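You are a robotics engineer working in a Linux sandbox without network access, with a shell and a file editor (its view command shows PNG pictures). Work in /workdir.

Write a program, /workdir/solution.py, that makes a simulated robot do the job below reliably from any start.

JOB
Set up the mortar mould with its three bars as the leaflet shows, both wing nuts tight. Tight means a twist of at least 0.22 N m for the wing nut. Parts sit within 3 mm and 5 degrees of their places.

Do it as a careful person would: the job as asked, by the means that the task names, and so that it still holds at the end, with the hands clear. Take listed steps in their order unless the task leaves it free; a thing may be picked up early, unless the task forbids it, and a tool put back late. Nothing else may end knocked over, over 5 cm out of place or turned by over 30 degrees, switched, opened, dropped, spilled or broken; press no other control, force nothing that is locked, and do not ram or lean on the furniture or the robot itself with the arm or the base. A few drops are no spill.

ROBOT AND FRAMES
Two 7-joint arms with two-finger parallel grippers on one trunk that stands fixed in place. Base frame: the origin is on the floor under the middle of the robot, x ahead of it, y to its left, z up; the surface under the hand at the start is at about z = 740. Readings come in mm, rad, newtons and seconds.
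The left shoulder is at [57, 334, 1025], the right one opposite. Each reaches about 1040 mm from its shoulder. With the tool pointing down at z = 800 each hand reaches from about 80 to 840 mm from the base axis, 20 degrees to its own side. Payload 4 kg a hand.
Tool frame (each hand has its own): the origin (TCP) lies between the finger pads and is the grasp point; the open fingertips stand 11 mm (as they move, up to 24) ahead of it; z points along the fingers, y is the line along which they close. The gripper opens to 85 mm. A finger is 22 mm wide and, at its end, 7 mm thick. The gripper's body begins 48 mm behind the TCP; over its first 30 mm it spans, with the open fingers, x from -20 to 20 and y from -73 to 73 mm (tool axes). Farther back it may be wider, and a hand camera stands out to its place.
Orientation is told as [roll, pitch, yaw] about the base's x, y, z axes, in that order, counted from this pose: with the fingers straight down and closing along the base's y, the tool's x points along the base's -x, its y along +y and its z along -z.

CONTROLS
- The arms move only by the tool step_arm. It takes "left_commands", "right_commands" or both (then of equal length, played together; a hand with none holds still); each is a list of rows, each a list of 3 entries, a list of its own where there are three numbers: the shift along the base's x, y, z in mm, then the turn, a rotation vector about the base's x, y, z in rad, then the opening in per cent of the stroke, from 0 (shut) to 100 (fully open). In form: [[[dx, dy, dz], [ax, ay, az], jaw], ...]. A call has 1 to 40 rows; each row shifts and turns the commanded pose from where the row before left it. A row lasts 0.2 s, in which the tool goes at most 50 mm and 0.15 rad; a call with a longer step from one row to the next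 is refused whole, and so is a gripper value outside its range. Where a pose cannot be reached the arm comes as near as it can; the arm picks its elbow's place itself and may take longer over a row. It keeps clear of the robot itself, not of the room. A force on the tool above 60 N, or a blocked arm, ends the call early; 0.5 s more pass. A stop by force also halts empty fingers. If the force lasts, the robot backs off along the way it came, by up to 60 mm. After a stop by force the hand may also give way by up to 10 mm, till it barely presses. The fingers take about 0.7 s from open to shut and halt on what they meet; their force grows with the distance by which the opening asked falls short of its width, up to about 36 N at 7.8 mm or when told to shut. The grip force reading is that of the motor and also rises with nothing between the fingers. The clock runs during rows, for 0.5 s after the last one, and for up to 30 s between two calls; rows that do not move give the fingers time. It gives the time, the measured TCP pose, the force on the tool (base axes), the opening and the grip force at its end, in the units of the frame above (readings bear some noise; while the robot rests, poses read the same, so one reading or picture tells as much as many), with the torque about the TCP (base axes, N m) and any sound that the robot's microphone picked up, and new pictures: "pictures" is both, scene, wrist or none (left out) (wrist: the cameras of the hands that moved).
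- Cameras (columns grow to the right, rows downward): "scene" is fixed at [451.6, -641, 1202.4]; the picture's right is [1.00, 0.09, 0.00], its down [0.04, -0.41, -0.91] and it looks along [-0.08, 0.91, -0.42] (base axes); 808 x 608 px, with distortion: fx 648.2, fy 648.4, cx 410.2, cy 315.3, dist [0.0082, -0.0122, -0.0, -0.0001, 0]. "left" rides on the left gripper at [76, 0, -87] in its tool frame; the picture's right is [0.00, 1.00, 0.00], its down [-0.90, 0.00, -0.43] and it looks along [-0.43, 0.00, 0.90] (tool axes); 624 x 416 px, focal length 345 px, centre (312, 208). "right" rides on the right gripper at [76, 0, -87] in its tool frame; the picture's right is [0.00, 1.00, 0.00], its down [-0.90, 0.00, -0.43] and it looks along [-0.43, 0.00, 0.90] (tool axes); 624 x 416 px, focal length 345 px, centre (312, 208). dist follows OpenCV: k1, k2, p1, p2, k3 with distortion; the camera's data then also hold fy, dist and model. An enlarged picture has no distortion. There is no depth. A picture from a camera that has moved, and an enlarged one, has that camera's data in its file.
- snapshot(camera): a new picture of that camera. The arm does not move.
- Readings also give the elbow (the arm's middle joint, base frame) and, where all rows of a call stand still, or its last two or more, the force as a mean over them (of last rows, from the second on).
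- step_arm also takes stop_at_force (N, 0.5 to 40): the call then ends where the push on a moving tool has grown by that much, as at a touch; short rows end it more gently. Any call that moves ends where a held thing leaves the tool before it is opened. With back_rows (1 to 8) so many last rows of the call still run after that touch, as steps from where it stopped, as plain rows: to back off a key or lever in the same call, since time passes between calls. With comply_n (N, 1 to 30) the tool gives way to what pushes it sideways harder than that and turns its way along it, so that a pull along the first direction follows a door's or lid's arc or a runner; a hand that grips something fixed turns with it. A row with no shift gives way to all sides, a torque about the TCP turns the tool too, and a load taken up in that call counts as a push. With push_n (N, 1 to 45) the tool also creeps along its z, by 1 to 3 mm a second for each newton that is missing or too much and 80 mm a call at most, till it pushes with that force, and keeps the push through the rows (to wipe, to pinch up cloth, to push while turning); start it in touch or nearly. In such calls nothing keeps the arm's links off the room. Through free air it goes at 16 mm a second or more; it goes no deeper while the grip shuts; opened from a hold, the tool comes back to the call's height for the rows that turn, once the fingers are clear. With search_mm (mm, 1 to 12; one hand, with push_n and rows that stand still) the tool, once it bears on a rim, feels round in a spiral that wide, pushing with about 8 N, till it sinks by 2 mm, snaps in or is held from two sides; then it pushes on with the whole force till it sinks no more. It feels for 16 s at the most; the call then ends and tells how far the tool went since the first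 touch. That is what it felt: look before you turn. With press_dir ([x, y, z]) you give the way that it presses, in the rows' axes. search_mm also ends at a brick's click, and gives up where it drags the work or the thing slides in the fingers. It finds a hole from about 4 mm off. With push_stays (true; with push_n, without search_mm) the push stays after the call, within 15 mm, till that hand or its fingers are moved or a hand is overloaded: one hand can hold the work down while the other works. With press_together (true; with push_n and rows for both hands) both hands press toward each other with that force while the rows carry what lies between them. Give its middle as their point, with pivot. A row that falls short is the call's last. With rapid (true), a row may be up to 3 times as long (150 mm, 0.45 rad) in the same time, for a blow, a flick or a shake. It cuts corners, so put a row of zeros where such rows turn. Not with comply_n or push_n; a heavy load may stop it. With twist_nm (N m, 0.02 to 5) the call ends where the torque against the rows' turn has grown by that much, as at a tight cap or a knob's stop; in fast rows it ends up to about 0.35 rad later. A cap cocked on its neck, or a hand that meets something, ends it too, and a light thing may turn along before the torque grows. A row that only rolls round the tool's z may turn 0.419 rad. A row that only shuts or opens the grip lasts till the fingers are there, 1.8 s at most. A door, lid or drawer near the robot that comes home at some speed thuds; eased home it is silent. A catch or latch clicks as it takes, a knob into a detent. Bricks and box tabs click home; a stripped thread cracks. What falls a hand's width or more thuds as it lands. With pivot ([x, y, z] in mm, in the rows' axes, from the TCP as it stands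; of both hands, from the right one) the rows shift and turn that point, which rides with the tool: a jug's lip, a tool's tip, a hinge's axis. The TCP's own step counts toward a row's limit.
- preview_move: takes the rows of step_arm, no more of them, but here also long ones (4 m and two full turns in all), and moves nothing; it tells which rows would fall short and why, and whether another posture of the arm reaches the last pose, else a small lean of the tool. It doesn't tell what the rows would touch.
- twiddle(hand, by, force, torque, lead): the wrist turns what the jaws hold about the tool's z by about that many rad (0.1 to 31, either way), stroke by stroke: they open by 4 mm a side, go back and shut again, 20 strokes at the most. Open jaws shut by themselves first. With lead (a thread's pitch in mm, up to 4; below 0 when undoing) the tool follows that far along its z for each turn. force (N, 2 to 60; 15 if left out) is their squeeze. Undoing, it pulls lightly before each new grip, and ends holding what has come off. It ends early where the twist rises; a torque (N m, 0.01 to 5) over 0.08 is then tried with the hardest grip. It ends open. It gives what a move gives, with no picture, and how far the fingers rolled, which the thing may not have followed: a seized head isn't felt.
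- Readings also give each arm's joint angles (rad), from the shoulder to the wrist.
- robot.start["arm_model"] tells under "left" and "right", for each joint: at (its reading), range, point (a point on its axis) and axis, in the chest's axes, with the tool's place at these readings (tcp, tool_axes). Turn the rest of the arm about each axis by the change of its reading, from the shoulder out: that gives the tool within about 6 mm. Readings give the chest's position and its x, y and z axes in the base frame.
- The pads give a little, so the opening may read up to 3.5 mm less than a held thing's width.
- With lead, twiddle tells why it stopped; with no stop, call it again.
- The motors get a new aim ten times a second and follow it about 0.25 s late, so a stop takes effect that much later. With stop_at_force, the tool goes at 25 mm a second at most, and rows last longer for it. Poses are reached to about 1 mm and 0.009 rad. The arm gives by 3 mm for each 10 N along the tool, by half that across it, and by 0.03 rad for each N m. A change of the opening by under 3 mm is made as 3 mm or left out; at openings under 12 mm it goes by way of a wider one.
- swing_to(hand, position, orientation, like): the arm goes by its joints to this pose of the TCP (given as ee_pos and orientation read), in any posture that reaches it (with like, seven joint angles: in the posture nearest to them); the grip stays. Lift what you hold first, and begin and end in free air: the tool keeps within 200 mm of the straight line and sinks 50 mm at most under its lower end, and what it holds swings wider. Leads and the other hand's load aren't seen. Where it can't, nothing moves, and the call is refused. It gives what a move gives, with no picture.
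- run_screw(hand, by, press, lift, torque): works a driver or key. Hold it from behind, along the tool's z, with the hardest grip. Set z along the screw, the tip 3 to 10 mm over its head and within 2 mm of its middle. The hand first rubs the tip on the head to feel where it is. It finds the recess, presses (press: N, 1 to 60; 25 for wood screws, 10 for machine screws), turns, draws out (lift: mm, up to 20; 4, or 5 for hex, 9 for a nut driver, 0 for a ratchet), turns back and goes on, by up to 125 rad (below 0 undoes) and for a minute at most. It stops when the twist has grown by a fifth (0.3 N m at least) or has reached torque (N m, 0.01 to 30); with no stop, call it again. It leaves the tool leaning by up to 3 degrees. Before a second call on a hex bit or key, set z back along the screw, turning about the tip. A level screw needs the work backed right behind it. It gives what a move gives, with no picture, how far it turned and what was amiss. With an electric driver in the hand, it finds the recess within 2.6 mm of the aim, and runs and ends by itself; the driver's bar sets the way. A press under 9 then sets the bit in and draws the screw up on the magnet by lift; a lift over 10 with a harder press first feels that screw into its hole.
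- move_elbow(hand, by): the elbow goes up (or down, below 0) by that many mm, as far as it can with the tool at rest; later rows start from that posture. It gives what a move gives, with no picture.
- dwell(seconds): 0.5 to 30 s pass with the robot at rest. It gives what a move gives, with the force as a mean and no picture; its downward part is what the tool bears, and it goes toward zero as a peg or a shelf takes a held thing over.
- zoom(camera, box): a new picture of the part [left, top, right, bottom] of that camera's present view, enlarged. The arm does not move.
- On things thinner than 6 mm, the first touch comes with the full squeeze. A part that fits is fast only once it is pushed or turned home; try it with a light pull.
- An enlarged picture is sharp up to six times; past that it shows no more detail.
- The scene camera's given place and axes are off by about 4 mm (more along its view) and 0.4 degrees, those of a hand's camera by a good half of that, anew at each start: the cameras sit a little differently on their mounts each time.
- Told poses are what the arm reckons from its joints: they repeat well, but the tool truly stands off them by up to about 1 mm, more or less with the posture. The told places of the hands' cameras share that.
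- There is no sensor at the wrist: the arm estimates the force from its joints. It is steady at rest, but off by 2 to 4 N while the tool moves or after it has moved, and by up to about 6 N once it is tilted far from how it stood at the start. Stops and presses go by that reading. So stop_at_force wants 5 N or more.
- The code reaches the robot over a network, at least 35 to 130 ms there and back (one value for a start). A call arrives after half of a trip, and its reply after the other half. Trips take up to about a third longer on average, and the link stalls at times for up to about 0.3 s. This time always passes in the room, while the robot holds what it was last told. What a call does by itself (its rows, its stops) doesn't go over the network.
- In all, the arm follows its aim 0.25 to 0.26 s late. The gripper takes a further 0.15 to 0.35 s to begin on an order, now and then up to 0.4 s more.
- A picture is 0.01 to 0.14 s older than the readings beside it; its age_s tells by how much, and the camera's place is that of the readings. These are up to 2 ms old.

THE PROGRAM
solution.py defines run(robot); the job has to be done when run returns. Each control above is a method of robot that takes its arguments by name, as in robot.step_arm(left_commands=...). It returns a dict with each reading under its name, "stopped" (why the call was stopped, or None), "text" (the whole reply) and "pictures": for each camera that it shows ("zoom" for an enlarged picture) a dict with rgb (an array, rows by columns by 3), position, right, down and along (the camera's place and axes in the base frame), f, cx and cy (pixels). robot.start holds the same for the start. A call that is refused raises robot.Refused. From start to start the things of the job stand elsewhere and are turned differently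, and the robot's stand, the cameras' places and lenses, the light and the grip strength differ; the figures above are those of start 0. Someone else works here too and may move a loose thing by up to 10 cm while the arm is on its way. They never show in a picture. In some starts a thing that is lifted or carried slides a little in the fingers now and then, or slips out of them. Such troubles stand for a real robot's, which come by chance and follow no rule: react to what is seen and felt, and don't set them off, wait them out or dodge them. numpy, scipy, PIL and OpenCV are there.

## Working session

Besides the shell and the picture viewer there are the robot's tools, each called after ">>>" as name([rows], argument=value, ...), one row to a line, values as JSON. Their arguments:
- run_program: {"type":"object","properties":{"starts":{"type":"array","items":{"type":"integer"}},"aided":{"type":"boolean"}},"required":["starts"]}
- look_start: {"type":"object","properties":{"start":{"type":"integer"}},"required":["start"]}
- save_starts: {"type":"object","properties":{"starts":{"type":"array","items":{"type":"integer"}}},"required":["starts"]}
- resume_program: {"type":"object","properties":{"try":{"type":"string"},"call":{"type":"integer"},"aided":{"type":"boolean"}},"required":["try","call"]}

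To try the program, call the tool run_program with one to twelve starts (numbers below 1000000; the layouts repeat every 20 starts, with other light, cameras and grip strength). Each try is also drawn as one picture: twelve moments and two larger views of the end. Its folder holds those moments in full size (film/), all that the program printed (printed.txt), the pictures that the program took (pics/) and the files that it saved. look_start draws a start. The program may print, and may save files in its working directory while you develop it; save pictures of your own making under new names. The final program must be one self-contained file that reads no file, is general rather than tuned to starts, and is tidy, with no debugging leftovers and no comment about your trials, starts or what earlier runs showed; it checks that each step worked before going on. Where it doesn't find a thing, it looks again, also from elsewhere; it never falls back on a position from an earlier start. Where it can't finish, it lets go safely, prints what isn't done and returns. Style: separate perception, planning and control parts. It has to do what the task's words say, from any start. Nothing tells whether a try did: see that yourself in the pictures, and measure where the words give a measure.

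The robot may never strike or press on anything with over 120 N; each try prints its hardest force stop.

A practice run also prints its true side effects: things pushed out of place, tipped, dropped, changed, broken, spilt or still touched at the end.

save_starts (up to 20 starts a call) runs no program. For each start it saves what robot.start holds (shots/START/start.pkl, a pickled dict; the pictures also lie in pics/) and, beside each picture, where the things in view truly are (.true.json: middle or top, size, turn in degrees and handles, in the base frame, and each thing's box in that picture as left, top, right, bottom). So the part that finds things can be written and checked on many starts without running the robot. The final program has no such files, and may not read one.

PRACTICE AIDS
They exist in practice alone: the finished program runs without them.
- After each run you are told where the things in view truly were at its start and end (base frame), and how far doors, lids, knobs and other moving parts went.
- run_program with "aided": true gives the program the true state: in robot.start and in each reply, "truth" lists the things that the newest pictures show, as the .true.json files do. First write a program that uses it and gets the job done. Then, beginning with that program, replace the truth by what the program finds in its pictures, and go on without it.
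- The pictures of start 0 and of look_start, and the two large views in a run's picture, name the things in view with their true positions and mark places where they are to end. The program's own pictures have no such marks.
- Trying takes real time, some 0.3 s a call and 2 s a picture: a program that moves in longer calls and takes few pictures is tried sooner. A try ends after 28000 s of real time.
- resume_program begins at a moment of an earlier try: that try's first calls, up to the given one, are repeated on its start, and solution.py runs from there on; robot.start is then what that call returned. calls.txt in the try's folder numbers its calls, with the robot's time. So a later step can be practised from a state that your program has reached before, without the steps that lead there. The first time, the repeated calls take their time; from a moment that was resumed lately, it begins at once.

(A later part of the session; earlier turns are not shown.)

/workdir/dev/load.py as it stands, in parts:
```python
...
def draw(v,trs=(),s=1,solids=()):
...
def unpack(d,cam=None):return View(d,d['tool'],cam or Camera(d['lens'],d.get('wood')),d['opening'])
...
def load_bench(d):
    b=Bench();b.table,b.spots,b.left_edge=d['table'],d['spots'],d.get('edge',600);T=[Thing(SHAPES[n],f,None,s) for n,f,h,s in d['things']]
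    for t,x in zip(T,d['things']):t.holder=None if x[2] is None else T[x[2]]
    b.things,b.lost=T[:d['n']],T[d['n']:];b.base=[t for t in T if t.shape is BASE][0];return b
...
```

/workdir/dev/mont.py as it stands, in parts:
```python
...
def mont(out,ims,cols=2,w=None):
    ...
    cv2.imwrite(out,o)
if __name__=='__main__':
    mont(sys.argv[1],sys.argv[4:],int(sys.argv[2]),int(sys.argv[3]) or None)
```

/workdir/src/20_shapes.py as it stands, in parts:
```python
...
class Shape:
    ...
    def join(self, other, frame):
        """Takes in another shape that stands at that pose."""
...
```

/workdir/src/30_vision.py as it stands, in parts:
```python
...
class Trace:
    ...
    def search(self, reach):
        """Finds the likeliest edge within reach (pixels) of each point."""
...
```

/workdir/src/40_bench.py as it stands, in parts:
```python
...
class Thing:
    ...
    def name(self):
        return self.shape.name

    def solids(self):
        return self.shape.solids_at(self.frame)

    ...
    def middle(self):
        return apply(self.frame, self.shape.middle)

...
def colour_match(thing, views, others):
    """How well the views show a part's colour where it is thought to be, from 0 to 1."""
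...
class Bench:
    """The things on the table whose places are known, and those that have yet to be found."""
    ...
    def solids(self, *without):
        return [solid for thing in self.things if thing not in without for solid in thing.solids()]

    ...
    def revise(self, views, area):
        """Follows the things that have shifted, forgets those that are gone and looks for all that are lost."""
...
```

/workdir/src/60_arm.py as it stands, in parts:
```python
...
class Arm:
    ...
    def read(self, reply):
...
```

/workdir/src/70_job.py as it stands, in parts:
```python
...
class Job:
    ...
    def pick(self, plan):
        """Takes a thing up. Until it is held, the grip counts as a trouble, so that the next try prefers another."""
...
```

>>> run_program(starts=[16,18,19,2,3,5], aided=true)

```text
start 16: the program ran to its end; ended at 2388 s after 1066 calls; force stops 0; side effects: none; picture: runs/029_start16/film.png
truly, at the start (base frame, mm): mould base middle [476.0, 211.0, 788.0], turned -90.0 degrees; grooved wall middle [558.0, 278.0, 760.0], turned 85.0 degrees; grooved wall middle [542.0, 548.0, 760.0], turned -47.0 degrees; brass divider middle [332.0, 18.0, 766.0], turned -96.0 degrees; brass divider middle [327.0, -26.0, 766.0], turned -96.0 degrees; brass divider middle [322.0, -70.0, 766.0], turned -96.0 degrees; brass divider middle [317.0, -113.0, 766.0], turned -96.0 degrees; red hopper frame middle [354.0, 502.0, 748.0], turned 124.0 degrees; blue bar guide middle [359.0, 201.0, 746.0], turned -78.0 degrees; black collared bar middle [464.0, -54.0, 788.0], turned -73.0 degrees; yellow collared bar middle [479.0, -107.0, 788.0], turned -73.0 degrees; black collared bar middle [448.0, -1.0, 788.0], turned -73.0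 degrees; wing nut middle [691.0, -32.0, 748.0], turned -93.0 degrees; wing nut middle [283.0, 101.0, 748.0], turned 90.0 degrees; bar holder middle [464.0, -54.0, 756.0], turned -73.0 degrees; divider holder middle [324.0, -48.0, 749.0], turned -96.0 degrees
truly, at the end (base frame, mm): mould base middle [476.0, 211.0, 788.0], turned -90.0 degrees; grooved wall middle [450.0, 211.0, 772.0], turned -90.0 degrees; grooved wall middle [502.0, 211.0, 772.0], turned -90.0 degrees; brass divider middle [476.0, 235.0, 772.0], turned -90.0 degrees; brass divider middle [476.0, 187.0, 772.0], turned -90.0 degrees; brass divider middle [475.0, 139.0, 772.0], turned -90.0 degrees; brass divider middle [476.0, 283.0, 772.0], turned -90.0 degrees; red hopper frame middle [476.0, 211.0, 800.0], turned 90.0 degrees; blue bar guide middle [476.0, 211.0, 814.0], turned -90.0 degrees; black collared bar middle [476.0, 163.0, 804.0], turned -96.0 degrees; yellow collared bar middle [476.0, 211.0, 804.0], turned -150.0 degrees; black collared bar middle [476.0, 259.0, 804.0], turned -90.0 degrees; wing nut middle [476.0, 321.0, 830.0], turned 32.0 degrees; wing nut middle [476.0, 101.0, 830.0], turned -94.0 degrees
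Setback with a wall on its pins: the left arm stopped: the wall slipped out.
Setback with a divider in its grooves: the left arm stopped: the divider slipped out.
Setback with a divider in its grooves: the fingers missed the divider.
Setback with a divider in its grooves: the left arm stopped: the divider slipped out.
Setback with the bar guide: the left arm stopped: the bar guide slipped out.
Setback with a wing nut on its stud: the right arm stopped: out of reach.
Setback with a wing nut on its stud: the right arm stopped: the wing nut slipped out.
Setback with a wing nut on its stud: the fingers missed the wing nut.
Setback with a wing nut on its stud: the fingers missed the wing nut.
Setback with a wing nut on its stud: the right arm stopped: the wing nut slipped out.
Setback with a wing nut on its stud: the left arm stopped: stopped in row 2 (left hand): the held thing left the tool; the commanded pose is now the measured one.
Setback with a wing nut on its stud: the wing nut is not where it was.
Setback with the black bar in its hole: the left arm stopped: the black bar slipped out.
Setback with the yellow bar in its hole: the left arm stopped: the yellow bar slipped out.
The mould is set up.

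start 18: the program ran to its end; ended at 2305 s after 1025 calls; force stops 0; side effects: none; picture: runs/029_start18/film.png
truly, at the start (base frame, mm): mould base middle [506.0, 173.0, 788.0], turned 102.0 degrees; grooved wall middle [436.0, 501.0, 760.0], turned -119.0 degrees; grooved wall middle [527.0, 459.0, 760.0], turned -98.0 degrees; brass divider middle [529.0, -40.0, 766.0], turned -95.0 degrees; brass divider middle [525.0, -84.0, 766.0], turned -95.0 degrees; brass divider middle [521.0, -128.0, 766.0], turned -95.0 degrees; brass divider middle [517.0, -171.0, 766.0], turned -95.0 degrees; red hopper frame middle [671.0, 530.0, 748.0], turned 82.0 degrees; blue bar guide middle [371.0, 155.0, 746.0], turned 91.0 degrees; black collared bar middle [619.0, -108.0, 788.0], turned -92.0 degrees; yellow collared bar middle [618.0, -163.0, 788.0], turned -92.0 degrees; black collared bar middle [621.0, -53.0, 788.0], turned -92.0 degrees; wing nut middle [677.0, 87.0, 748.0], turned -26.0 degrees; wing nut middle [420.0, -14.0, 748.0], turned 174.0 degrees; divider holder middle [523.0, -106.0, 749.0], turned -95.0 degrees; bar holder middle [619.0, -108.0, 756.0], turned -92.0 degrees
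truly, at the end (base frame, mm): mould base middle [506.0, 173.0, 788.0], turned 102.0 degrees; grooved wall middle [531.0, 178.0, 772.0], turned 102.0 degrees; grooved wall middle [480.0, 168.0, 772.0], turned -78.0 degrees; brass divider middle [520.0, 102.0, 772.0], turned -78.0 degrees; brass divider middle [511.0, 149.0, 772.0], turned -78.0 degrees; brass divider middle [492.0, 244.0, 772.0], turned 101.0 degrees; brass divider middle [501.0, 196.0, 772.0], turned 102.0 degrees; red hopper frame middle [506.0, 173.0, 800.0], turned 102.0 degrees; blue bar guide middle [506.0, 173.0, 814.0], turned 102.0 degrees; black collared bar middle [515.0, 126.0, 804.0], turned -78.0 degrees; yellow collared bar middle [506.0, 173.0, 804.0], turned 42.0 degrees; black collared bar middle [496.0, 220.0, 804.0], turned 87.0 degrees; wing nut middle [483.0, 280.0, 830.0], turned 46.0 degrees; wing nut middle [528.0, 65.0, 830.0], turned 102.0 degrees
Setback with a wall on its pins: the left arm stopped: the wall slipped out.
Setback with a divider in its grooves: the left arm stopped: the divider slipped out.
Setback with a divider in its grooves: the left arm stopped: the divider slipped out.
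Setback with a divider in its grooves: the left arm stopped: the divider slipped out.
Setback with the hopper frame: the left arm stopped: the hopper frame slipped out.
Setback with the bar guide: the left arm stopped: the bar guide slipped out.
Setback with a wing nut on its stud: the fingers missed the wing nut.
Setback with a wing nut on its stud: the left arm stopped: the wing nut slipped out.
Setback with a wing nut on its stud: the left arm stopped: the wing nut slipped out.
Setback with the black bar in its hole: the left arm stopped: the black bar slipped out.
Setback with the black bar in its hole: the black bar is not in its place.
The mould is set up.

start 19: the program ran to its end; ended at 3917 s after 1545 calls; force stops 0; side effects: none; picture: runs/029_start19/film.png
truly, at the start (base frame, mm): mould base middle [504.0, 95.0, 788.0], turned 78.0 degrees; grooved wall middle [423.0, 358.0, 760.0], turned -68.0 degrees; grooved wall middle [322.0, 286.0, 760.0], turned 77.0 degrees; brass divider middle [360.0, -87.0, 766.0], turned -88.0 degrees; brass divider middle [361.0, -131.0, 766.0], turned -88.0 degrees; brass divider middle [363.0, -175.0, 766.0], turned -88.0 degrees; brass divider middle [365.0, -219.0, 766.0], turned -88.0 degrees; red hopper frame middle [647.0, 430.0, 748.0], turned 38.0 degrees; blue bar guide middle [381.0, 79.0, 746.0], turned -91.0 degrees; black collared bar middle [509.0, -221.0, 788.0], turned -107.0 degrees; yellow collared bar middle [493.0, -274.0, 788.0], turned -107.0 degrees; black collared bar middle [525.0, -168.0, 788.0], turned -107.0 degrees; wing nut middle [607.0, -243.0, 748.0], turned -116.0 degrees; wing nut middle [418.0, -302.0, 748.0], turned -105.0 degrees; bar holder middle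 [509.0, -221.0, 756.0], turned -107.0 degrees; divider holder middle [362.0, -153.0, 749.0], turned -88.0 degrees
truly, at the end (base frame, mm): mould base middle [503.0, 95.0, 788.0], turned 78.0 degrees; grooved wall middle [478.0, 101.0, 772.0], turned -102.0 degrees; grooved wall middle [529.0, 90.0, 772.0], turned 78.0 degrees; brass divider middle [509.0, 119.0, 772.0], turned 78.0 degrees; brass divider middle [519.0, 166.0, 772.0], turned 78.0 degrees; brass divider middle [488.0, 25.0, 772.0], turned -102.0 degrees; brass divider middle [499.0, 72.0, 772.0], turned -102.0 degrees; red hopper frame middle [503.0, 96.0, 800.0], turned 78.0 degrees; blue bar guide middle [503.0, 95.0, 814.0], turned 78.0 degrees; black collared bar middle [514.0, 142.0, 804.0], turned -49.0 degrees; yellow collared bar middle [503.0, 95.0, 804.0], turned 108.0 degrees; black collared bar middle [493.0, 49.0, 804.0], turned -106.0 degrees; wing nut middle [481.0, -12.0, 830.0], turned -97.0 degrees; wing nut middle [526.0, 203.0, 830.0], turned -151.0 degrees; steel thumb nut middle [615.0, -555.0, 747.0], turned -90.0 degrees; bar holder middle [510.0, -222.0, 756.0], turned -107.0 degrees
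Setback with a wall on its pins: the right arm stopped: the wall slipped out.
Setback with a divider in its grooves: the left arm stopped: the divider slipped out.
Setback with a divider in its grooves: the left arm stopped: the divider slipped out.
Setback with a divider in its grooves: the right arm stopped: stopped in row 1 (right hand): the held thing left the tool; the commanded pose is now the measured one.
Setback with a divider in its grooves: the divider is not where it was.
Setback with a divider in its grooves: the left arm stopped: the divider slipped out.
Setback with a divider in its grooves: the fingers missed the divider.
Setback with the bar guide: the right arm stopped: the bar guide slipped out.
Setback with the bar guide: the hand met something on its way down to the bar guide.
Setback with the bar guide: the left arm stopped: the bar guide slipped out.
Setback with a wing nut on its stud: the right arm stopped: the wing nut slipped out.
Setback with a wing nut on its stud: the right arm stopped: the wing nut slipped out.
Setback with a wing nut on its stud: the fingers missed the wing nut.
Setback with a wing nut on its stud: the left arm stopped: the wing nut slipped out.
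Setback with a wing nut on its stud: the left arm stopped: the wing nut slipped out.
Setback with the black bar in its hole: the right arm stopped: the black bar slipped out.
Setback with the black bar in its hole: the right arm stopped: the black bar slipped out.
Setback with the black bar in its hole: the left arm stopped: the black bar slipped out.
The mould is set up.

start 2: the program ran to its end; ended at 2757 s after 1107 calls; force stops 0; side effects: none; picture: runs/029_start2/film.png
truly, at the start (base frame, mm): mould base middle [501.0, 158.0, 788.0], turned -119.0 degrees; grooved wall middle [318.0, 484.0, 760.0], turned -83.0 degrees; grooved wall middle [389.0, 418.0, 760.0], turned 85.0 degrees; brass divider middle [359.0, -34.0, 766.0], turned -61.0 degrees; brass divider middle [380.0, -73.0, 766.0], turned -61.0 degrees; brass divider middle [401.0, -111.0, 766.0], turned -61.0 degrees; brass divider middle [422.0, -150.0, 766.0], turned -61.0 degrees; red hopper frame middle [486.0, 459.0, 748.0], turned -105.0 degrees; blue bar guide middle [283.0, 174.0, 746.0], turned -74.0 degrees; black collared bar middle [566.0, -136.0, 788.0], turned -86.0 degrees; yellow collared bar middle [570.0, -191.0, 788.0], turned -86.0 degrees; black collared bar middle [562.0, -82.0, 788.0], turned -86.0 degrees; wing nut middle [511.0, -265.0, 748.0], turned 17.0 degrees; wing nut middle [307.0, -226.0, 748.0], turned 109.0 degrees; divider holder middle [390.0, -92.0, 749.0], turned -61.0 degrees; bar holder middle [566.0, -136.0, 756.0], turned -86.0 degrees
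truly, at the end (base frame, mm): mould base middle [501.0, 158.0, 788.0], turned -119.0 degrees; grooved wall middle [524.0, 145.0, 772.0], turned 61.0 degrees; grooved wall middle [478.0, 171.0, 772.0], turned -119.0 degrees; brass divider middle [513.0, 179.0, 772.0], turned -119.0 degrees; brass divider middle [536.0, 221.0, 772.0], turned 61.0 degrees; brass divider middle [465.0, 95.0, 772.0], turned -119.0 degrees; red hopper frame middle [500.0, 158.0, 800.0], turned -119.0 degrees; blue bar guide middle [501.0, 158.0, 814.0], turned -119.0 degrees; black collared bar middle [566.0, -136.0, 788.0], turned -86.0 degrees; yellow collared bar middle [570.0, -191.0, 788.0], turned -86.0 degrees; black collared bar middle [562.0, -82.0, 788.0], turned -86.0 degrees; wing nut middle [480.0, 56.0, 759.0], turned -13.0 degrees; wing nut middle [447.0, 62.0, 832.0], turned -32.0 degrees
Setback with a wall on its pins: the left arm stopped: the wall slipped out.
Setback with a wall on its pins: the left arm stopped: the wall slipped out.
Setback with a wall on its pins: the mould is not where it was.
Setback with a wall on its pins: the left arm stopped: the wall slipped out.
Setback with a wall on its pins: the wall is not in its place.
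Setback with a divider in its grooves: the left arm stopped: the divider slipped out.
Setback with a divider in its grooves: the left arm stopped: the divider slipped out.
Setback with a divider in its grooves: the right arm stopped: out of reach.
Setback with the bar guide: the right arm stopped: the bar guide slipped out.
Setback with a wing nut on its stud: the right arm stopped: the wing nut slipped out.
Setback with a wing nut on its stud: the left arm stopped: the wing nut slipped out.
Setback with a wing nut on its stud: the fingers missed the wing nut.
Setback with a wing nut on its stud: the fingers missed the wing nut.
Setback with a wing nut on its stud: the right arm stopped: stopped in row 3 (right hand): the held thing left the tool; the commanded pose is now the measured one.
Setback with a wing nut on its stud: the fingers missed the wing nut.
Setback with a wing nut on its stud: the right arm cannot go that way with the wing nut.
Setback with a wing nut on its stud: the right arm stopped: stopped in row 1 (right hand): the held thing left the tool; the commanded pose is now the measured one.
Setback with a wing nut on its stud: the right arm stopped: the wing nut slipped out.
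Setback with a wing nut on its stud: the wing nut is not where it was.
Setback with a wing nut on its stud: the fingers missed the wing nut.
Setback with a wing nut on its stud: the fingers missed the wing nut.
Setback with a wing nut on its stud: the left arm stopped: stopped in row 4 (left hand): the arm was blocked; the commanded pose is now the measured one.
Not done: a wing nut on its stud; both wing nuts tight; the black bar in its hole; the yellow bar in its hole; the black bar in its hole

start 3: the program ran to its end; ended at 643 s after 259 calls; force stops 0; side effects: none; picture: runs/029_start3/film.png
truly, at the start (base frame, mm): mould base middle [500.0, 177.0, 788.0], turned -74.0 degrees; grooved wall middle [388.0, 91.0, 760.0], turned 93.0 degrees; grooved wall middle [634.0, 410.0, 760.0], turned 38.0 degrees; brass divider middle [480.0, -83.0, 766.0], turned -90.0 degrees; brass divider middle [480.0, -127.0, 766.0], turned -90.0 degrees; brass divider middle [481.0, -171.0, 766.0], turned -90.0 degrees; brass divider middle [481.0, -215.0, 766.0], turned -90.0 degrees; red hopper frame middle [659.0, 163.0, 748.0], turned -85.0 degrees; blue bar guide middle [567.0, -241.0, 746.0], turned 83.0 degrees; black collared bar middle [675.0, -216.0, 788.0], turned -108.0 degrees; yellow collared bar middle [658.0, -268.0, 788.0], turned -108.0 degrees; black collared bar middle [691.0, -164.0, 788.0], turned -108.0 degrees; wing nut middle [828.0, -190.0, 748.0], turned -118.0 degrees; wing nut middle [688.0, -15.0, 748.0], turned -146.0 degrees; divider holder middle [481.0, -149.0, 749.0], turned -90.0 degrees; bar holder middle [675.0, -216.0, 756.0], turned -108.0 degrees
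truly, at the end (base frame, mm): mould base middle [500.0, 177.0, 788.0], turned -74.0 degrees; grooved wall middle [525.0, 185.0, 772.0], turned 106.0 degrees; grooved wall middle [475.0, 170.0, 772.0], turned -74.0 degrees; brass divider middle [520.0, 108.0, 772.0], turned -74.0 degrees; brass divider middle [494.0, -31.0, 744.0], turned -11.0 degrees; brass divider middle [521.0, 142.0, 775.0], turned -168.0 degrees; brass divider middle [481.0, -215.0, 766.0], turned -90.0 degrees; red hopper frame middle [659.0, 163.0, 748.0], turned -85.0 degrees; blue bar guide middle [567.0, -241.0, 746.0], turned 83.0 degrees; black collared bar middle [675.0, -216.0, 788.0], turned -108.0 degrees; yellow collared bar middle [658.0, -268.0, 788.0], turned -108.0 degrees; black collared bar middle [691.0, -164.0, 788.0], turned -108.0 degrees; wing nut middle [828.0, -190.0, 748.0], turned -118.0 degrees; wing nut middle [688.0, -15.0, 748.0], turned -146.0 degrees; divider holder middle [480.0, -149.0, 749.0], turned -90.0 degrees
Setback with a divider in its grooves: the left arm stopped: the divider slipped out.
Setback with a divider in its grooves: the left arm stopped: the divider slipped out.
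Setback with a divider in its grooves: the divider cannot be gripped where it lies.
Setback with a divider in its grooves: the divider cannot be gripped where it lies.
Setback with a divider in its grooves: the divider cannot be gripped where it lies.
Setback with a divider in its grooves: the divider cannot be gripped where it lies.
Setback with a divider in its grooves: the divider cannot be gripped where it lies.
Setback with a divider in its grooves: the divider cannot be gripped where it lies.
Setback with a divider in its grooves: the divider cannot be gripped where it lies.
Setback with a divider in its grooves: the divider cannot be gripped where it lies.
Setback with a divider in its grooves: the divider cannot be gripped where it lies.
Not done: a divider in its grooves; a divider in its grooves; a divider in its grooves; the hopper frame; the bar guide; a wing nut on its stud; a wing nut on its stud; both wing nuts tight; the black bar in its hole; the yellow bar in its hole; the black bar in its hole

start 5: the program ran to its end; ended at 2760 s after 1213 calls; force stops 0; side effects: none; picture: runs/029_start5/film.png
truly, at the start (base frame, mm): mould base middle [518.0, 193.0, 788.0], turned 86.0 degrees; grooved wall middle [375.0, 190.0, 760.0], turned -94.0 degrees; grooved wall middle [417.0, 455.0, 760.0], turned -89.0 degrees; brass divider middle [451.0, -1.0, 766.0], turned -89.0 degrees; brass divider middle [452.0, -45.0, 766.0], turned -89.0 degrees; brass divider middle [452.0, -89.0, 766.0], turned -89.0 degrees; brass divider middle [453.0, -133.0, 766.0], turned -89.0 degrees; red hopper frame middle [518.0, 467.0, 748.0], turned 104.0 degrees; blue bar guide middle [317.0, 359.0, 746.0], turned 94.0 degrees; black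 collared bar middle [545.0, -39.0, 788.0], turned -105.0 degrees; yellow collared bar middle [530.0, -92.0, 788.0], turned -105.0 degrees; black collared bar middle [560.0, 14.0, 788.0], turned -105.0 degrees; wing nut middle [279.0, -218.0, 748.0], turned -94.0 degrees; wing nut middle [370.0, 13.0, 748.0], turned -53.0 degrees; divider holder middle [452.0, -67.0, 749.0], turned -89.0 degrees; bar holder middle [545.0, -39.0, 756.0], turned -105.0 degrees
truly, at the end (base frame, mm): mould base middle [518.0, 193.0, 788.0], turned 85.0 degrees; grooved wall middle [544.0, 191.0, 772.0], turned -95.0 degrees; grooved wall middle [492.0, 195.0, 772.0], turned -95.0 degrees; brass divider middle [520.0, 216.0, 772.0], turned -95.0 degrees; brass divider middle [516.0, 169.0, 772.0], turned -94.0 degrees; brass divider middle [512.0, 121.0, 772.0], turned -94.0 degrees; brass divider middle [523.0, 264.0, 772.0], turned -95.0 degrees; red hopper frame middle [517.0, 193.0, 800.0], turned 85.0 degrees; blue bar guide middle [517.0, 193.0, 814.0], turned 85.0 degrees; black collared bar middle [522.0, 240.0, 804.0], turned -112.0 degrees; yellow collared bar middle [517.0, 192.0, 804.0], turned -95.0 degrees; black collared bar middle [514.0, 144.0, 804.0], turned -94.0 degrees; wing nut middle [509.0, 83.0, 831.0], turned 100.0 degrees; wing nut middle [527.0, 302.0, 830.0], turned 128.0 degrees
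Setback with a wall on its pins: the right arm stopped: the wall slipped out.
Setback with a wall on its pins: the left arm stopped: the wall slipped out.
Setback with a wall on its pins: the hand met something on its way down to the wall.
Setback with a wall on its pins: the fingers missed the wall.
Setback with a wall on its pins: the wall is not where it was.
Setback with a wall on its pins: the wall is not where it was.
Setback with a divider in its grooves: the left arm stopped: the divider slipped out.
Setback with a wing nut on its stud: the left arm stopped: the wing nut slipped out.
Setback with a wing nut on its stud: the left arm stopped: stopped in row 3 (left hand): the held thing left the tool; the commanded pose is now the measured one.
Setback with a wing nut on its stud: the wing nut is not where it was.
Setback with a wing nut on its stud: the fingers missed the wing nut.
Setback with a wing nut on its stud: the right arm stopped: the wing nut slipped out.
Setback with the black bar in its hole: the left arm stopped: the black bar slipped out.
The mould is set up.
```

```bash
cd /workdir; cat > /tmp/ctx.py <<'E'
import sys,re
pat=sys.argv[1]
for r in sys.argv[2:]:
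    L=open(f'/workdir/runs/{r}/log.txt').read().split('\n');last={}
    for i,l in enumerate(L):
        l=re.sub(' +',' ',l)
        if ' accept ' in l and '[' in l:last['a']=l.split('accept')[1].split('| rej')[0]
        if 'set down' in l:last['a']='SET'+l.split('set down')[1]
        if 'PICK' in l:last['p']=l
        if ' plan ' in l and 'none' not in l and ('plan' not in L[i-1] or 'none' in L[i-1]) and not last.get('chain'):last['p']=l;last['chain']=1
        if ' plan ' not in l:last['chain']=0
        if '#' in l:last['f']=l
        if 'PRINT' in l and re.search(pat,l):print(r[4:],l.split()[0],l.split(':')[-1][:28],'|',last.get('a'),'|',last.get('p','').split('s ',2)[-1],'|',' '.join(last['f'].split()[2:8]))
E
python3 /tmp/ctx.py 'missed|held thing|met some' 029_start16 029_start18 029_start19 029_start2 029_start5 | sed 's/wing nut/nut/g'
```

```text
start16 244  the fingers missed the divi |  divider 0.48 [422.8 79.4 746.4 | -99.6 -85.1 -175.1]  | divider right 2.81 grip[-19.5 0.0 26.3 | -180.0 -89.2 -0.0] 12 | #86 follow divider sup 0.71 n106
start16 467  the fingers missed the wing |  nut 0.33 [699.6 -58.9 748.4 | -90.0 -0.0 -99.0]  | nut right 2.03 grip[0.0 16.0 29.3 | 180.0 40.0 90.0] 7 | #149 follow nut sup 0.65
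start16 621  the fingers missed the wing |  nut 0.32 [738.4 -62.3 748.4 | 90.0 0.0 79.8]  | nut right 2.54 grip[0.0 18.2 15.9 | -0.0 -60.0 90.0] 1 | #196 follow nut sup 0.61
start16 705  the held thing left the too |  nut 0.35 [596.4 -26.0 754.0 | 125.5 0.0 -178.8]  | nut left 2.10 grip[0.0 21.0 8.4 | -0.0 -69.5 90.0] 48 | #216 follow nut sup 0.58
start18 445  the fingers missed the wing |  bar guide 0.38 [506.0 173.1 807.6 | -0.0 0.1 101.8]  | nut right 2.05 grip[0.0 17.5 26.3 | -180.0 -50.0 -90.0] 8 | #123 follow nut sup 0.77
start19 323  the held thing left the too | SET divider [420.0 390.0 740.0 | 0.0 0.0 30.0] | divider right 3.40 grip[-21.0 -0.0 36.9 | -180.0 47.7 -180.0] 14 | #78 follow divider sup 0.78 n86
start19 398  the fingers missed the divi |  divider 0.45 [514.1 -127.7 746.3 | 58.9 82.9 -161.4]  | divider right 2.47 grip[-20.6 0.0 32.5 | 180.0 -56.3 0.0] 51 | #89 follow divider sup 0.42 n117
start19 527  the hand met something on i |  bar guide 0.52 [396.5 181.1 751.4 | 90.0 0.0 79.7]  | bar guide left 1.16 grip[-7.5 18.2 6.0 | 90.0 0.0 40.0] 6 | #122 follow bar guide sup 0.97
start19 878  the fingers missed the wing | SET nut [420.0 -379.4 748.4 | 90.0 0.0 0.0] | nut right 2.01 grip[0.0 17.5 26.3 | 180.0 -50.0 -90.0] 66 | #201 follow nut sup 0.46
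start2 561  the fingers missed the wing |  nut 0.28 [288.4 -103.6 754.0 | 125.5 -0.0 114.0]  | nut right 2.10 grip[0.0 21.0 8.5 | -0.0 -69.5 90.0] 7 | #163 follow nut sup 0.58
start2 694  the fingers missed the wing | SET nut [360.0 240.0 740.0 | 0.0 0.0 150.0] | nut right 2.10 grip[-0.0 20.8 8.2 | 0.0 -68.8 90.0] 7 | #209 follow nut sup 0.63
start2 734  the held thing left the too |  nut 0.32 [564.4 -308.6 754.1 | 125.7 0.0 38.8]  | nut right 2.10 grip[-0.0 20.9 8.4 | -0.0 69.3 -90.0] 0 | #219 follow nut sup 0.56
start2 748  the fingers missed the wing |  nut 0.32 [564.4 -308.6 754.1 | 125.7 0.0 38.8]  | nut right 2.42 grip[0.0 20.9 8.4 | 0.0 -69.3 90.0] 12 | #229 follow nut sup 0.38
start2 776  the held thing left the too |  nut 0.31 [570.8 -295.1 748.4 | -90.0 0.0 -98.9]  | nut right 4.35 grip[0.0 -18.2 23.1 | -180.0 -60.0 90.0] 60 | #239 follow nut sup 0.52
start2 1047  the fingers missed the wing |  nut 0.31 [772.2 628.1 748.4 | 90.0 -0.0 -179.4]  | nut left 4.58 grip[0.0 17.5 12.7 | 0.0 50.0 -90.0] 6 | #269 follow nut sup 0.55
start2 1101  the fingers missed the wing |  nut 0.25 [780.8 629.5 748.4 | 90.0 0.0 179.6]  | nut left 4.92 grip[0.0 16.8 11.1 | 0.0 -45.0 90.0] 42 | #279 follow nut sup 0.34
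start5 122  the hand met something on i |  wall 0.52 [337.2 99.3 746.0 | -90.0 0.0 -112.1]  | wall left 2.25 grip[-8.8 -19.8 20.0 | 90.0 0.0 140.0] 16 | #27 follow wall sup 0.19 n286
start5 157  the fingers missed the wall |  wall 0.27 [212.3 85.9 744.5 | -34.5 0.7 -90.5]  | wall left 0.09 grip[0.0 0.0 39.5 | 180.0 0.0 180.0] 0 | #31 follow wall sup 0.26 n304
start5 543  the held thing left the too |  nut 0.34 [389.4 51.8 748.4 | -90.0 0.0 -44.7]  | nut left 2.07 grip[0.0 21.7 10.2 | -0.0 -74.0 90.0] 16 | #178 follow nut sup 0.54
start5 638  the fingers missed the wing |  nut 0.24 [414.8 -28.3 754.6 | 127.7 0.0 -49.1]  | nut right 2.40 grip[0.0 15.7 19.5 | 90.0 -90.0 0.0] 25 | #193 follow nut sup 0.46
```

```bash
cd /workdir; W=190 ./lg runs/029_start2 | awk '$1>=960' | grep -v 'plan ...s none\|#\|revise' | cut -c1-170 | tail -32; W=190 ./lg runs/029_start3 | grep -v 'plan ...s none\|#' | sed -n '/== 3/,$p' | head -22;  python3 dev/t_revise.py 029_start3:3 029_start3:4
```

```text
963 2286s accept | rejected wing nut 0.23 wing nut 0.21 wing nut 0.19
993 2395s accept wing nut 0.25 [214.7 464.5 746.0 | 4.0 42.0 -175.4] | rejected wing nut 0.19 wing nut 0.18 wing nut 0.18
993 2395s drag wing nut [214.7 464.5 746.0 | 4.0 42.0 -175.4]
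1000 2442s dragged to [254.7 464.5 746.0 | 4.0 42.0 -175.4]
1009 2464s accept | rejected wing nut 0.07 wing nut 0.03 wing nut 0.02
1036 2526s accept wing nut 0.31 [772.2 628.1 748.4 | 90.0 -0.0 -179.4] | rejected wing nut 0.28 wing nut 0.24 wing nut 0.19
1036 2526s plan 0.4s wing nut left 4.58 grip[0.0 17.5 12.7 | 0.0 50.0 -90.0] 6
1036 2526s plan 0.1s wing nut left 2.01 grip[0.0 17.5 26.3 | 180.0 -50.0 -90.0] 42
1036 2526s plan 0.0s wing nut left 0.00 grip[0.0 0.0 27.4 | 180.0 0.0 180.0] 0
1047 2584s PRINT Setback with a wing nut on its stud: the fingers missed the wing nut.
1062 2618s accept | rejected wing nut 0.13 wing nut 0.12 wing nut 0.11
1089 2683s accept wing nut 0.25 [780.8 629.5 748.4 | 90.0 0.0 179.6] | rejected wing nut 0.24 wing nut 0.21 wing nut 0.18
1089 2683s plan 0.3s wing nut left 4.92 grip[0.0 16.8 11.1 | 0.0 -45.0 90.0] 42
1089 2683s plan 0.3s wing nut left 4.99 grip[0.0 16.8 11.1 | 0.0 -45.0 90.0] 19
1089 2683s plan 0.3s wing nut left 2.53 grip[0.0 18.2 23.1 | -180.0 -60.0 -90.0] 42
1089 2683s plan 0.0s wing nut left 0.00 grip[0.0 0.0 27.4 | 180.0 0.0 180.0] 0
1101 2742s PRINT Setback with a wing nut on its stud: the fingers missed the wing nut.
1104 2747s ! step_arm stopped in row 4 (left hand): the arm was blocked; the commanded pose is now the measured one [] [776.6, 568.5, 821.6] [-1.5, 0.5, 0.8] False
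1104 2747s PRINT Setback with a wing nut on its stud: the left arm stopped: stopped in row 4 (left hand): the arm was blocked; the commanded pose is now the measured one.
1107 2756s PRINT Not done: a wing nut on its stud; both wing nuts tight; the black bar in its hole; the yellow bar in its hole; the black bar in its hole
1107 2756s cpu 1628.46 elbow y 564.90 edge 630.00
126 304s == 3 a divider in its grooves
126 304s plan 0.1s divider left 0.21 grip[0.0 0.0 51.5 | 180.0 0.0 -90.0] 0
134 318s picked F[-0.4 -0.9 -2.4] M[ 0.12 -0.32 -0.07] op8.1 q7 -0.76
134 318s DROP divider at row 17
135 323s PRINT Setback with a divider in its grooves: the left arm stopped: the divider slipped out.
151 352s revise3 edge 575.00 3 views; lost ['divider']
151 352s accept | rejected divider 0.10 divider 0.00 divider 0.00
151 352s accept divider 0.39 [524.7 122.6 774.4 | 90.0 -17.6 -167.5] | rejected divider 0.37 divider 0.00 divider 0.00
151 352s revised in 6s; lost []
151 352s drag divider [524.7 122.6 774.4 | 90.0 -17.6 -167.5]
151 352s PRINT Setback with a divider in its grooves: the divider cannot be gripped where it lies.
164 387s revise4 edge 575.00 3 views; lost ['divider']
164 387s accept | rejected divider 0.00 divider 0.00 divider 0.00
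164 387s accept divider 0.38 [516.2 161.8 775.0 | -90.1 -17.5 -167.5] | rejected divider 0.00 divider 0.00 divider 0.00
164 387s revised in 6s; lost []
164 387s drag divider [516.2 161.8 775.0 | -90.1 -17.5 -167.5]
164 387s PRINT Setback with a divider in its grooves: the divider cannot be gripped where it lies.
177 421s revise5 edge 575.00 3 views; lost ['divider']
177 421s accept | rejected divider 0.00 divider 0.00 divider 0.00
177 421s accept divider 0.40 [524.7 122.7 774.5 | -89.9 17.6 12.5] | rejected divider 0.39 divider 0.00 divider 0.00
177 421s revised in 6s; lost []
177 421s drag divider [524.7 122.7 774.5 | -89.9 17.6 12.5]
029_start3:3 ['divider']
      | rej ivider 0.10 ivider 0.00 ivider 0.00
     ivider 0.38 (array([520., 142., 774.]), ' 90.0 -17.6 -167.6]') | rej ivider 0.00 ivider 0.00 ivider 0.00
     4s lost [] [('mould base', ['wall', 'wall']), ('divider', ['mould base', 'wall'])]
029_start3:4 ['divider']
      | rej ivider 0.00 ivider 0.00 ivider 0.00
      | rej ivider 0.00 ivider 0.00 ivider 0.00
     4s lost ['divider'] [('mould base', ['wall', 'wall'])]
```

```bash
cd /workdir; cat > /tmp/slips.py <<'E'
import glob,re,sys
for f in sorted(glob.glob('/workdir/runs/*/log.txt')):
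    L=[re.sub(' +',' ',l) for l in open(f).read().split('\n')];pick=None;n=0;drop=False;t0=0
    for i,l in enumerate(L):
        if ' picked' in l:pick=l;n+=1;drop=False
        if 'DROP' in l:drop=True
        if 'PRINT' in l and 'slipped' in l and not drop and f.split('/')[3]>=(sys.argv[1] if sys.argv[1:] else '0'):
            st=[x for x in L[max(0,i-2):i] if '! step' in x]
            m=re.search(r'row (\d+).*?(\[[-\d., ]+\])',st[-1]) if st else None
            print(f.split('/')[3],'pick',n,l.split('stopped:')[-1][4:-12],'calls after pick',pick and int(l.split()[0])-int(pick.split()[0]),'dt',pick and int(l.split()[1][:-1])-int(pick.split()[1][:-1]),m and m.groups())
E
python3 /tmp/slips.py
```

```text
022_start0 pick 1  wall  calls after pick 1 dt 2 ('5', '[453.7, 513.4, 871.9]')
022_start1 pick 9  bar guide  calls after pick 1 dt 2 ('8', '[504.1, 65.0, 881.5]')
024_start9 pick 4  divider  calls after pick 1 dt 2 ('11', '[417.4, 63.2, 910.1]')
024_start9 pick 5  divider  calls after pick 18 dt 32 ('6', '[325.3, -55.1, 825.3]')
025_start0 pick 1  wall  calls after pick 1 dt 2 ('8', '[462.6, 438.7, 871.7]')
025_start0 pick 3  wall  calls after pick 1 dt 9 ('40', '[542.9, 252.3, 822.1]')
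025_start1 pick 9  wing nut  calls after pick 1 dt 4 ('19', '[310.3, 51.3, 802.9]')
025_start1 pick 12  black bar  calls after pick 197 dt 486 None
025_start10 pick 3  divider  calls after pick 1 dt 4 ('19', '[553.6, 83.3, 862.7]')
027_start12 pick 1  wall  calls after pick 1 dt 7 ('35', '[455.8, 196.3, 894.9]')
028_start12 pick 5  divider  calls after pick 1 dt 2 ('3', '[511.4, -32.4, 876.5]')
028_start12 pick 26  black bar  calls after pick 197 dt 480 None
028_start14 pick 1  wall  calls after pick 1 dt 1 ('5', '[530.1, 259.7, 837.0]')
028_start14 pick 22  black bar  calls after pick 216 dt 540 ('8', '[634.8, -155.2, 872.3]')
029_start19 pick 25  wing nut  calls after pick 1 dt 2 ('6', '[440.7, -22.8, 908.2]')
029_start2 pick 5  wall  calls after pick 1 dt 3 ('10', '[360.6, 400.9, 926.9]')
029_start2 pick 18  wing nut  calls after pick 3 dt 11 ('19', '[285.7, -109.5, 783.4]')
```

```bash
cd /workdir; W=190 ./lg runs/029_start2 | awk '$1>=935 && $1<=965' | grep -v 'plan ...s none\|#' | cut -c1-170 | tail -12; grep -h '#26[0-9] ' runs/029_start2/log.txt | cut -c1-60 | head -10; cat > /tmp/rv2.py <<'E'
exec(open('/workdir/dev/load.py').read())
r,n=sys.argv[1].split(':');d=pickle.load(open(f'/workdir/runs/{r}/revise{n}.pkl','rb'));Vs=[unpack(v) for v in d['views']]
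ims=[draw(v) for v in Vs[:3]]+[cv2.imread(f'/workdir/runs/{r}/dbg/{int(k):03d}.jpg') for k in sys.argv[2:]]
mont('/tmp/a.png',ims,2,700)
E
grep -n revise runs/029_start2/log.txt | tail -12 | cut -c1-80
```

```text
963 2286s revise24 edge 630.00 10 views; lost ['wing nut']
963 2286s accept | rejected wing nut 0.23 wing nut 0.21 wing nut 0.19
963 2286s revised in 131s; lost ['wing nut']
1042 2569s   #260 follow wing nut sup 0.43 n203 [-1.5 -0.9 -
1042 2569s   #261 follow wing nut sup 0.45 n209 [ 0.8 -0.4 -
1042 2569s   #262 follow wing nut sup 0.47 n202 [-2.5 -1.2 -
1042 2569s   #263 follow wing nut sup 0.46 n207 [-3.3 -0.3 -
1042 2569s   #264 follow wing nut sup 0.48 n204 [-3.2  0.3 -
1045 2579s   #265 follow wing nut sup 0.60 n214 [ 3.   0.   
1045 2579s   #266 follow wing nut sup 0.53 n228 [-1.2 -0.8  
1045 2579s   #267 follow wing nut sup 0.61 n213 [ 2.9  0.7  
1045 2579s   #268 follow wing nut sup 0.54 n213 [-1.4  0.1  
1045 2579s   #269 follow wing nut sup 0.55 n228 [ -2.6   1.1
596:963 2286s revise24 edge 630.00 10 views; lost ['wing nut']
598:963 2286s   revised in 131s; lost ['wing nut']
599:993 2395s revise25 edge 630.00 10 views; lost ['wing nut']
601:993 2395s   revised in 166s; lost []
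607:1009 2464s revise26 edge 630.00 3 views; lost ['wing nut']
609:1009 2464s   revised in 5s; lost ['wing nut']
610:1036 2526s revise27 edge 630.00 10 views; lost ['wing nut']
612:1036 2526s   revised in 173s; lost []
630:1062 2618s revise28 edge 630.00 3 views; lost ['wing nut']
632:1062 2618s   revised in 6s; lost ['wing nut']
633:1089 2683s revise29 edge 630.00 10 views; lost ['wing nut']
635:1089 2683s   revised in 183s; lost []
```

```bash
cd /workdir; W=190 ./lg runs/029_start2 | awk '$1>=900 && $1<=940' | grep -v 'plan ...s none\|#' | cut -c1-170 | tail -9; python3 /tmp/rv2.py 029_start2:23 266
```

```text
903 2112s revise22 edge 630.00 3 views; lost ['wing nut']
903 2112s accept | rejected wing nut 0.22 wing nut 0.17 wing nut 0.14
903 2112s revised in 4s; lost ['wing nut']
933 2182s revise23 edge 630.00 10 views; lost ['wing nut']
933 2182s accept | rejected wing nut 0.20 wing nut 0.19 wing nut 0.19
933 2182s revised in 149s; lost ['wing nut']
```

```bash
cd /workdir; python3 /tmp/rv2.py 029_start2:22 266; W=190 ./lg runs/029_start2 | awk '$1>=870 && $1<=903' | grep -v 'plan ...s none\|#' | cut -c1-170 | tail -9
```

```text
880 2030s accept wing nut 0.25 [661.0 -29.5 800.4 | 104.0 -0.0 -89.8] | rejected wing nut 0.25 wing nut 0.24 wing nut 0.23
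880 2030s revised in 119s; lost []
880 2030s plan 0.2s wing nut right 1.67 grip[0.0 20.8 27.2 | 180.0 -54.0 -90.0] 30
880 2030s plan 0.4s wing nut left 1.74 grip[0.0 20.8 27.2 | 180.0 -54.0 -90.0] 66
880 2030s plan 0.0s wing nut left 0.00 grip[0.0 0.0 27.4 | 180.0 0.0 180.0] 0
888 2080s PRINT Setback with a wing nut on its stud: the wing nut is not where it was.
903 2112s revise22 edge 630.00 3 views; lost ['wing nut']
903 2112s accept | rejected wing nut 0.22 wing nut 0.17 wing nut 0.14
903 2112s revised in 4s; lost ['wing nut']
```

```bash
cd /workdir; W=190 ./lg runs/029_start2 | awk '$1>=776 && $1<=880' | grep -v 'plan ...s none\|#\|revised' | cut -c1-150 | tail -19; python3 /tmp/rv2.py 029_start2:19 266
```

```text
798 1800s plan 0.3s wing nut right 0.00 grip[0.0 0.0 27.4 | 180.0 0.0 -0.0] 63
798 1800s plan 0.3s wing nut right 0.00 grip[0.0 0.0 27.4 | 180.0 0.0 -0.0] 63
798 1800s plan 0.3s wing nut right 0.00 grip[0.0 0.0 27.4 | 180.0 0.0 -0.0] 63
798 1800s plan 0.2s wing nut right 0.03 grip[0.0 0.0 27.4 | 180.0 0.0 -0.0] 60
798 1800s plan 0.2s wing nut right 0.08 grip[0.0 0.0 27.4 | 180.0 0.0 -0.0] 24
798 1800s plan 0.0s wing nut left 1.36 grip[0.0 0.0 27.4 | 180.0 0.0 180.0] 0
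807 1824s picked F[0.9 0.6 0. ] M[-0.16 0.06 -0.1 ] op16.6 q7 -0.24
807 1824s DROP wing nut at row 12
808 1828s ~ ['heard: thud']
808 1828s PRINT Setback with a wing nut on its stud: the right arm stopped: the wing nut slipped out.
822 1857s revise19 edge 630.00 3 views; lost ['wing nut']
822 1857s accept | rejected wing nut 0.07 wing nut 0.05 wing nut 0.02
850 1926s revise20 edge 630.00 10 views; lost ['wing nut']
850 1926s accept | rejected wing nut 0.28 wing nut 0.24 wing nut 0.21
880 2030s revise21 edge 630.00 10 views; lost ['wing nut']
880 2030s accept wing nut 0.25 [661.0 -29.5 800.4 | 104.0 -0.0 -89.8] | rejected wing nut 0.25 wing nut 0.24 wing nut 0.23
880 2030s plan 0.2s wing nut right 1.67 grip[0.0 20.8 27.2 | 180.0 -54.0 -90.0] 30
880 2030s plan 0.4s wing nut left 1.74 grip[0.0 20.8 27.2 | 180.0 -54.0 -90.0] 66
880 2030s plan 0.0s wing nut left 0.00 grip[0.0 0.0 27.4 | 180.0 0.0 180.0] 0
```

View /tmp/a.png

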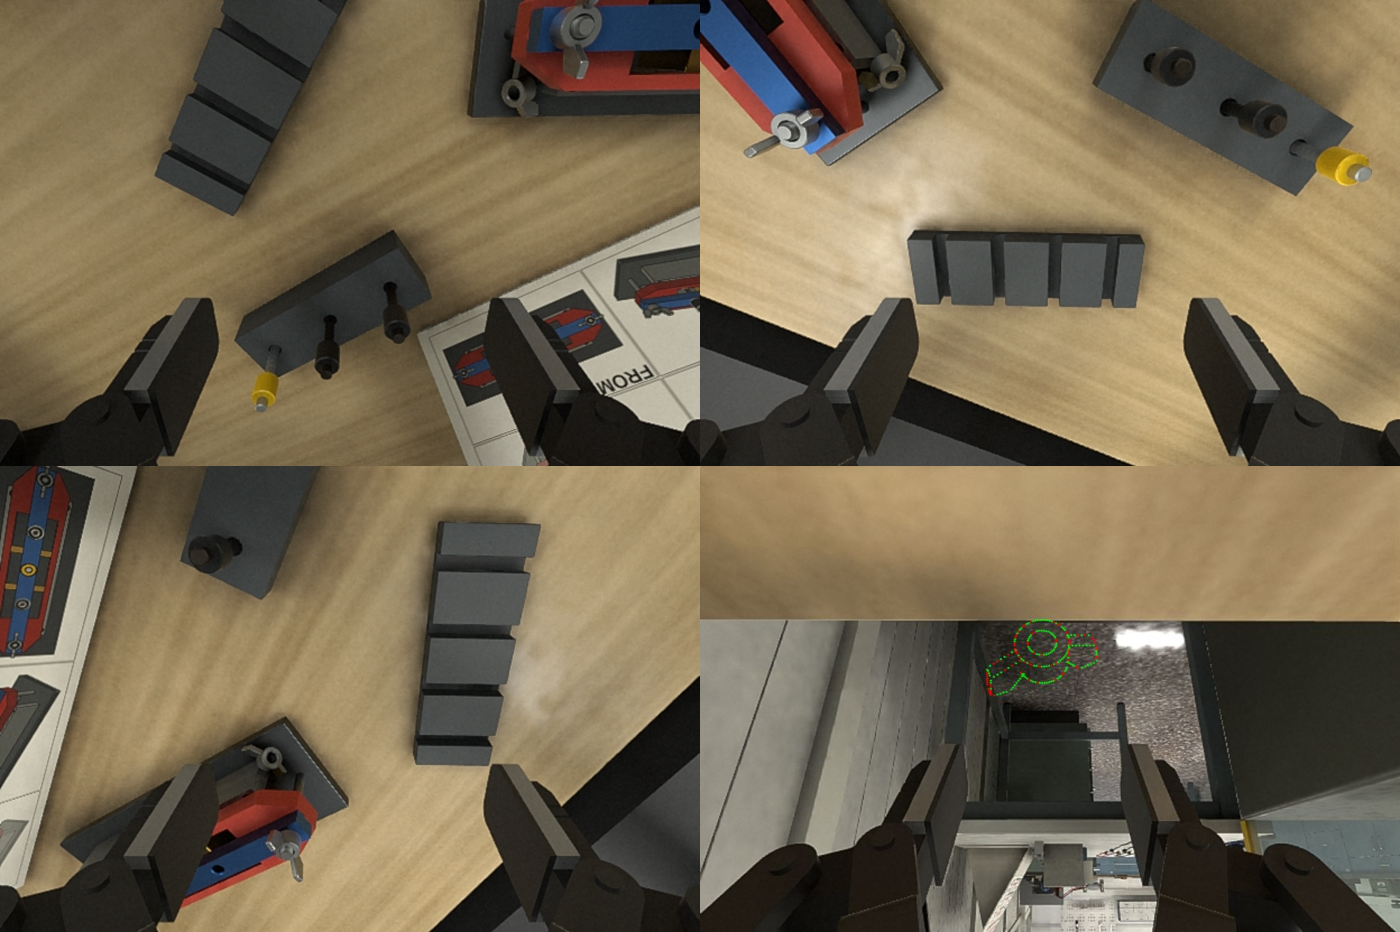

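```bash
cd /workdir; cat > dev/t_find.py <<'E'
exec(open('/workdir/dev/load.py').read())
NAME={'wall':'grooved wall','divider':'brass divider','hopper frame':'red hopper frame','bar guide':'blue bar guide','wing nut':'wing nut','black bar':'black collared bar','yellow bar':'yellow collared bar'}
def cases():
    for f in sorted(_g.glob('/workdir/runs/0[23][0-9]_*/revise*.pkl')):
        d=pickle.load(open(f,'rb'));b=d['bench']
        if len(b['things'])-b['n']!=1 or not d.get('truth') or len(d['views'])!=3:continue
        b=load_bench(b);l=b.lost[0]
        if l.name not in NAME:continue
        T=[np.array(t['centre']) for t in d['truth'] if t['name']==NAME[l.name]]
        T=[c for c in T if all(np.linalg.norm(c-k.middle())>8 for k in b.things if k.shape is l.shape)]
        if len(T)==1:yield f.split('/')[3][:3]+'_start'+f.split('start')[1].split('/')[0]+':'+f.split('revise')[1][:-4],T[0].tolist()
if __name__=='__main__':
    if sys.argv[1]=='list':
        C=list(cases());json.dump(C,open('/workdir/dev/cases.json','w'));print(len(C));sys.exit()
    C=json.load(open('/workdir/dev/cases.json'));k,m=map(int,sys.argv[1].split('/'))
    if sys.argv[2:]:C=[c for c in C if c[0] in sys.argv[2:]]
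    _accept=Bench.accept;got={}
    def accept(self,s,views,*a):
        s=list(s);so=self.solids();s2=[(m*colour_match(x,views,so),x) for m,x in s];_accept(self,s,views,*a);got.setdefault('s',[]).extend(s2)
    Bench.accept=accept
    for a,T in C[k::m]:
        r,n=a.split(':');d=pickle.load(open(f'/workdir/runs/{r}/revise{n}.pkl','rb'));got.clear()
        b=load_bench(d['bench']);b.random=np.random.default_rng(int(os.environ.get('SEED',0)));Vs=[unpack(v) for v in d['views']];l=b.lost[0];t=time.time();p0=l.middle()
        b.revise(Vs,d['area']);S=got['s']
        true=max([m for m,x in S if np.linalg.norm(x.middle()-T)<5],default=0);false=max([m for m,x in S if np.linalg.norm(x.middle()-T)>12],default=0)
        err=np.linalg.norm(l.middle()-T) if l in b.things else -1
        print(a,l.name.replace(' ','_'),'OK' if 0<=err<4 else 'BAD','err %.1f true %.2f false %.2f off %.0f z %.0f t %.0f'%(err,true,false,np.abs(p0-T)[:2].max(),T[2],time.time()-t),flush=True)
E
cat > dev/find_all <<'E'
#!/bin/bash
cd /workdir; export OMP_NUM_THREADS=1 OPENBLAS_NUM_THREADS=1; python3 dev/t_find.py 0/2 "$@" > /tmp/f0.txt & python3 dev/t_find.py 1/2 "$@" > /tmp/f1.txt; wait; cat /tmp/f0.txt /tmp/f1.txt | sort > /tmp/f.txt
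grep BAD /tmp/f.txt; awk '{n[$2]++; t[$2]+=$NF; if($3=="OK"){if(!($2 in lo)||$7<lo[$2])lo[$2]=$7; s[$2]+=$7;k[$2]++}; if($9>f[$2])f[$2]=$9} END{for(x in n)printf "%s n%d lowtrue %.2f meantrue %.2f highfalse %.2f t%.0f\n",x,n[x],lo[x],s[x]/k[x],f[x],t[x]/n[x]}' /tmp/f.txt
E
chmod +x dev/find_all; python3 dev/t_find.py list; dev/find_all
```

```text
227
Still running in the background as job /tmp/bash_jobs.1000/2de1427f52eb (pid 7151).
```

```bash
cat /tmp/bash_jobs.1000/2de1427f52eb/stdout /tmp/bash_jobs.1000/2de1427f52eb/stderr | cut -c1-120; cp /tmp/f.txt /tmp/f_old.txt
```

```text
227
027_start19:11 wall BAD err -1.0 true 0.00 false 0.21 off 278 z 834 t 5
027_start19:15 wall BAD err -1.0 true 0.00 false 0.20 off 279 z 834 t 5
027_start19:19 wall BAD err -1.0 true 0.00 false 0.21 off 279 z 834 t 5
027_start19:23 wall BAD err -1.0 true 0.00 false 0.20 off 279 z 834 t 5
027_start19:27 wall BAD err -1.0 true 0.00 false 0.14 off 548 z 834 t 5
027_start19:7 wall BAD err 372.0 true 0.00 false 0.25 off 429 z 834 t 5
028_start14:7 divider BAD err -1.0 true 0.00 false 0.00 off 289 z 796 t 5
029_start16:3 divider BAD err 203.2 true 0.00 false 0.46 off 188 z 766 t 5
029_start19:10 divider BAD err 4.5 true 0.43 false 0.00 off 25 z 744 t 5
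029_start19:20 wing_nut BAD err -1.0 true 0.00 false 0.28 off 235 z 748 t 6
029_start19:27 wing_nut BAD err -1.0 true 0.23 false 0.00 off 34 z 747 t 6
029_start19:31 wing_nut BAD err -1.0 true 0.00 false 0.20 off 92 z 750 t 5
029_start19:33 black_bar BAD err -1.0 true 0.00 false 0.11 off 197 z 747 t 8
029_start2:19 wing_nut BAD err -1.0 true 0.00 false 0.09 off 122 z 759 t 6
029_start2:22 wing_nut BAD err -1.0 true 0.00 false 0.23 off 172 z 759 t 5
029_start2:26 wing_nut BAD err -1.0 true 0.00 false 0.03 off 409 z 759 t 6
029_start2:28 wing_nut BAD err -1.0 true 0.00 false 0.13 off 581 z 759 t 5
029_start2:5 wall BAD err 324.9 true 0.00 false 0.26 off 18 z 760 t 0
029_start2:6 wall BAD err -1.0 true 0.00 false 0.33 off 271 z 760 t 6
029_start2:8 divider BAD err -1.0 true 0.00 false 0.46 off 144 z 760 t 5
029_start3:4 divider BAD err -1.0 true 0.00 false 0.00 off 1 z 775 t 5
029_start5:10 wing_nut BAD err -1.0 true 0.00 false 0.05 off 34 z 747 t 5
029_start5:12 wing_nut BAD err -1.0 true 0.00 false 0.46 off 34 z 747 t 10
029_start5:18 wing_nut BAD err -1.0 true 0.00 false 0.19 off 76 z 747 t 5
029_start5:4 wing_nut BAD err -1.0 true 0.00 false 0.24 off 34 z 747 t 5
029_start5:6 wing_nut BAD err -1.0 true 0.00 false 0.07 off 34 z 747 t 5
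029_start5:8 wing_nut BAD err -1.0 true 0.00 false 0.06 off 34 z 747 t 5
divider n50 lowtrue 0.34 meantrue 0.45 highfalse 0.48 t5
bar_guide n13 lowtrue 0.38 meantrue 0.52 highfalse 0.08 t4
yellow_bar n6 lowtrue 0.24 meantrue 0.30 highfalse 0.45 t8
wing_nut n81 lowtrue 0.24 meantrue 0.31 highfalse 0.46 t5
black_bar n18 lowtrue 0.24 meantrue 0.32 highfalse 0.45 t7
wall n55 lowtrue 0.35 meantrue 0.45 highfalse 0.33 t5
hopper_frame n4 lowtrue 0.45 meantrue 0.50 highfalse 0.00 t5
```

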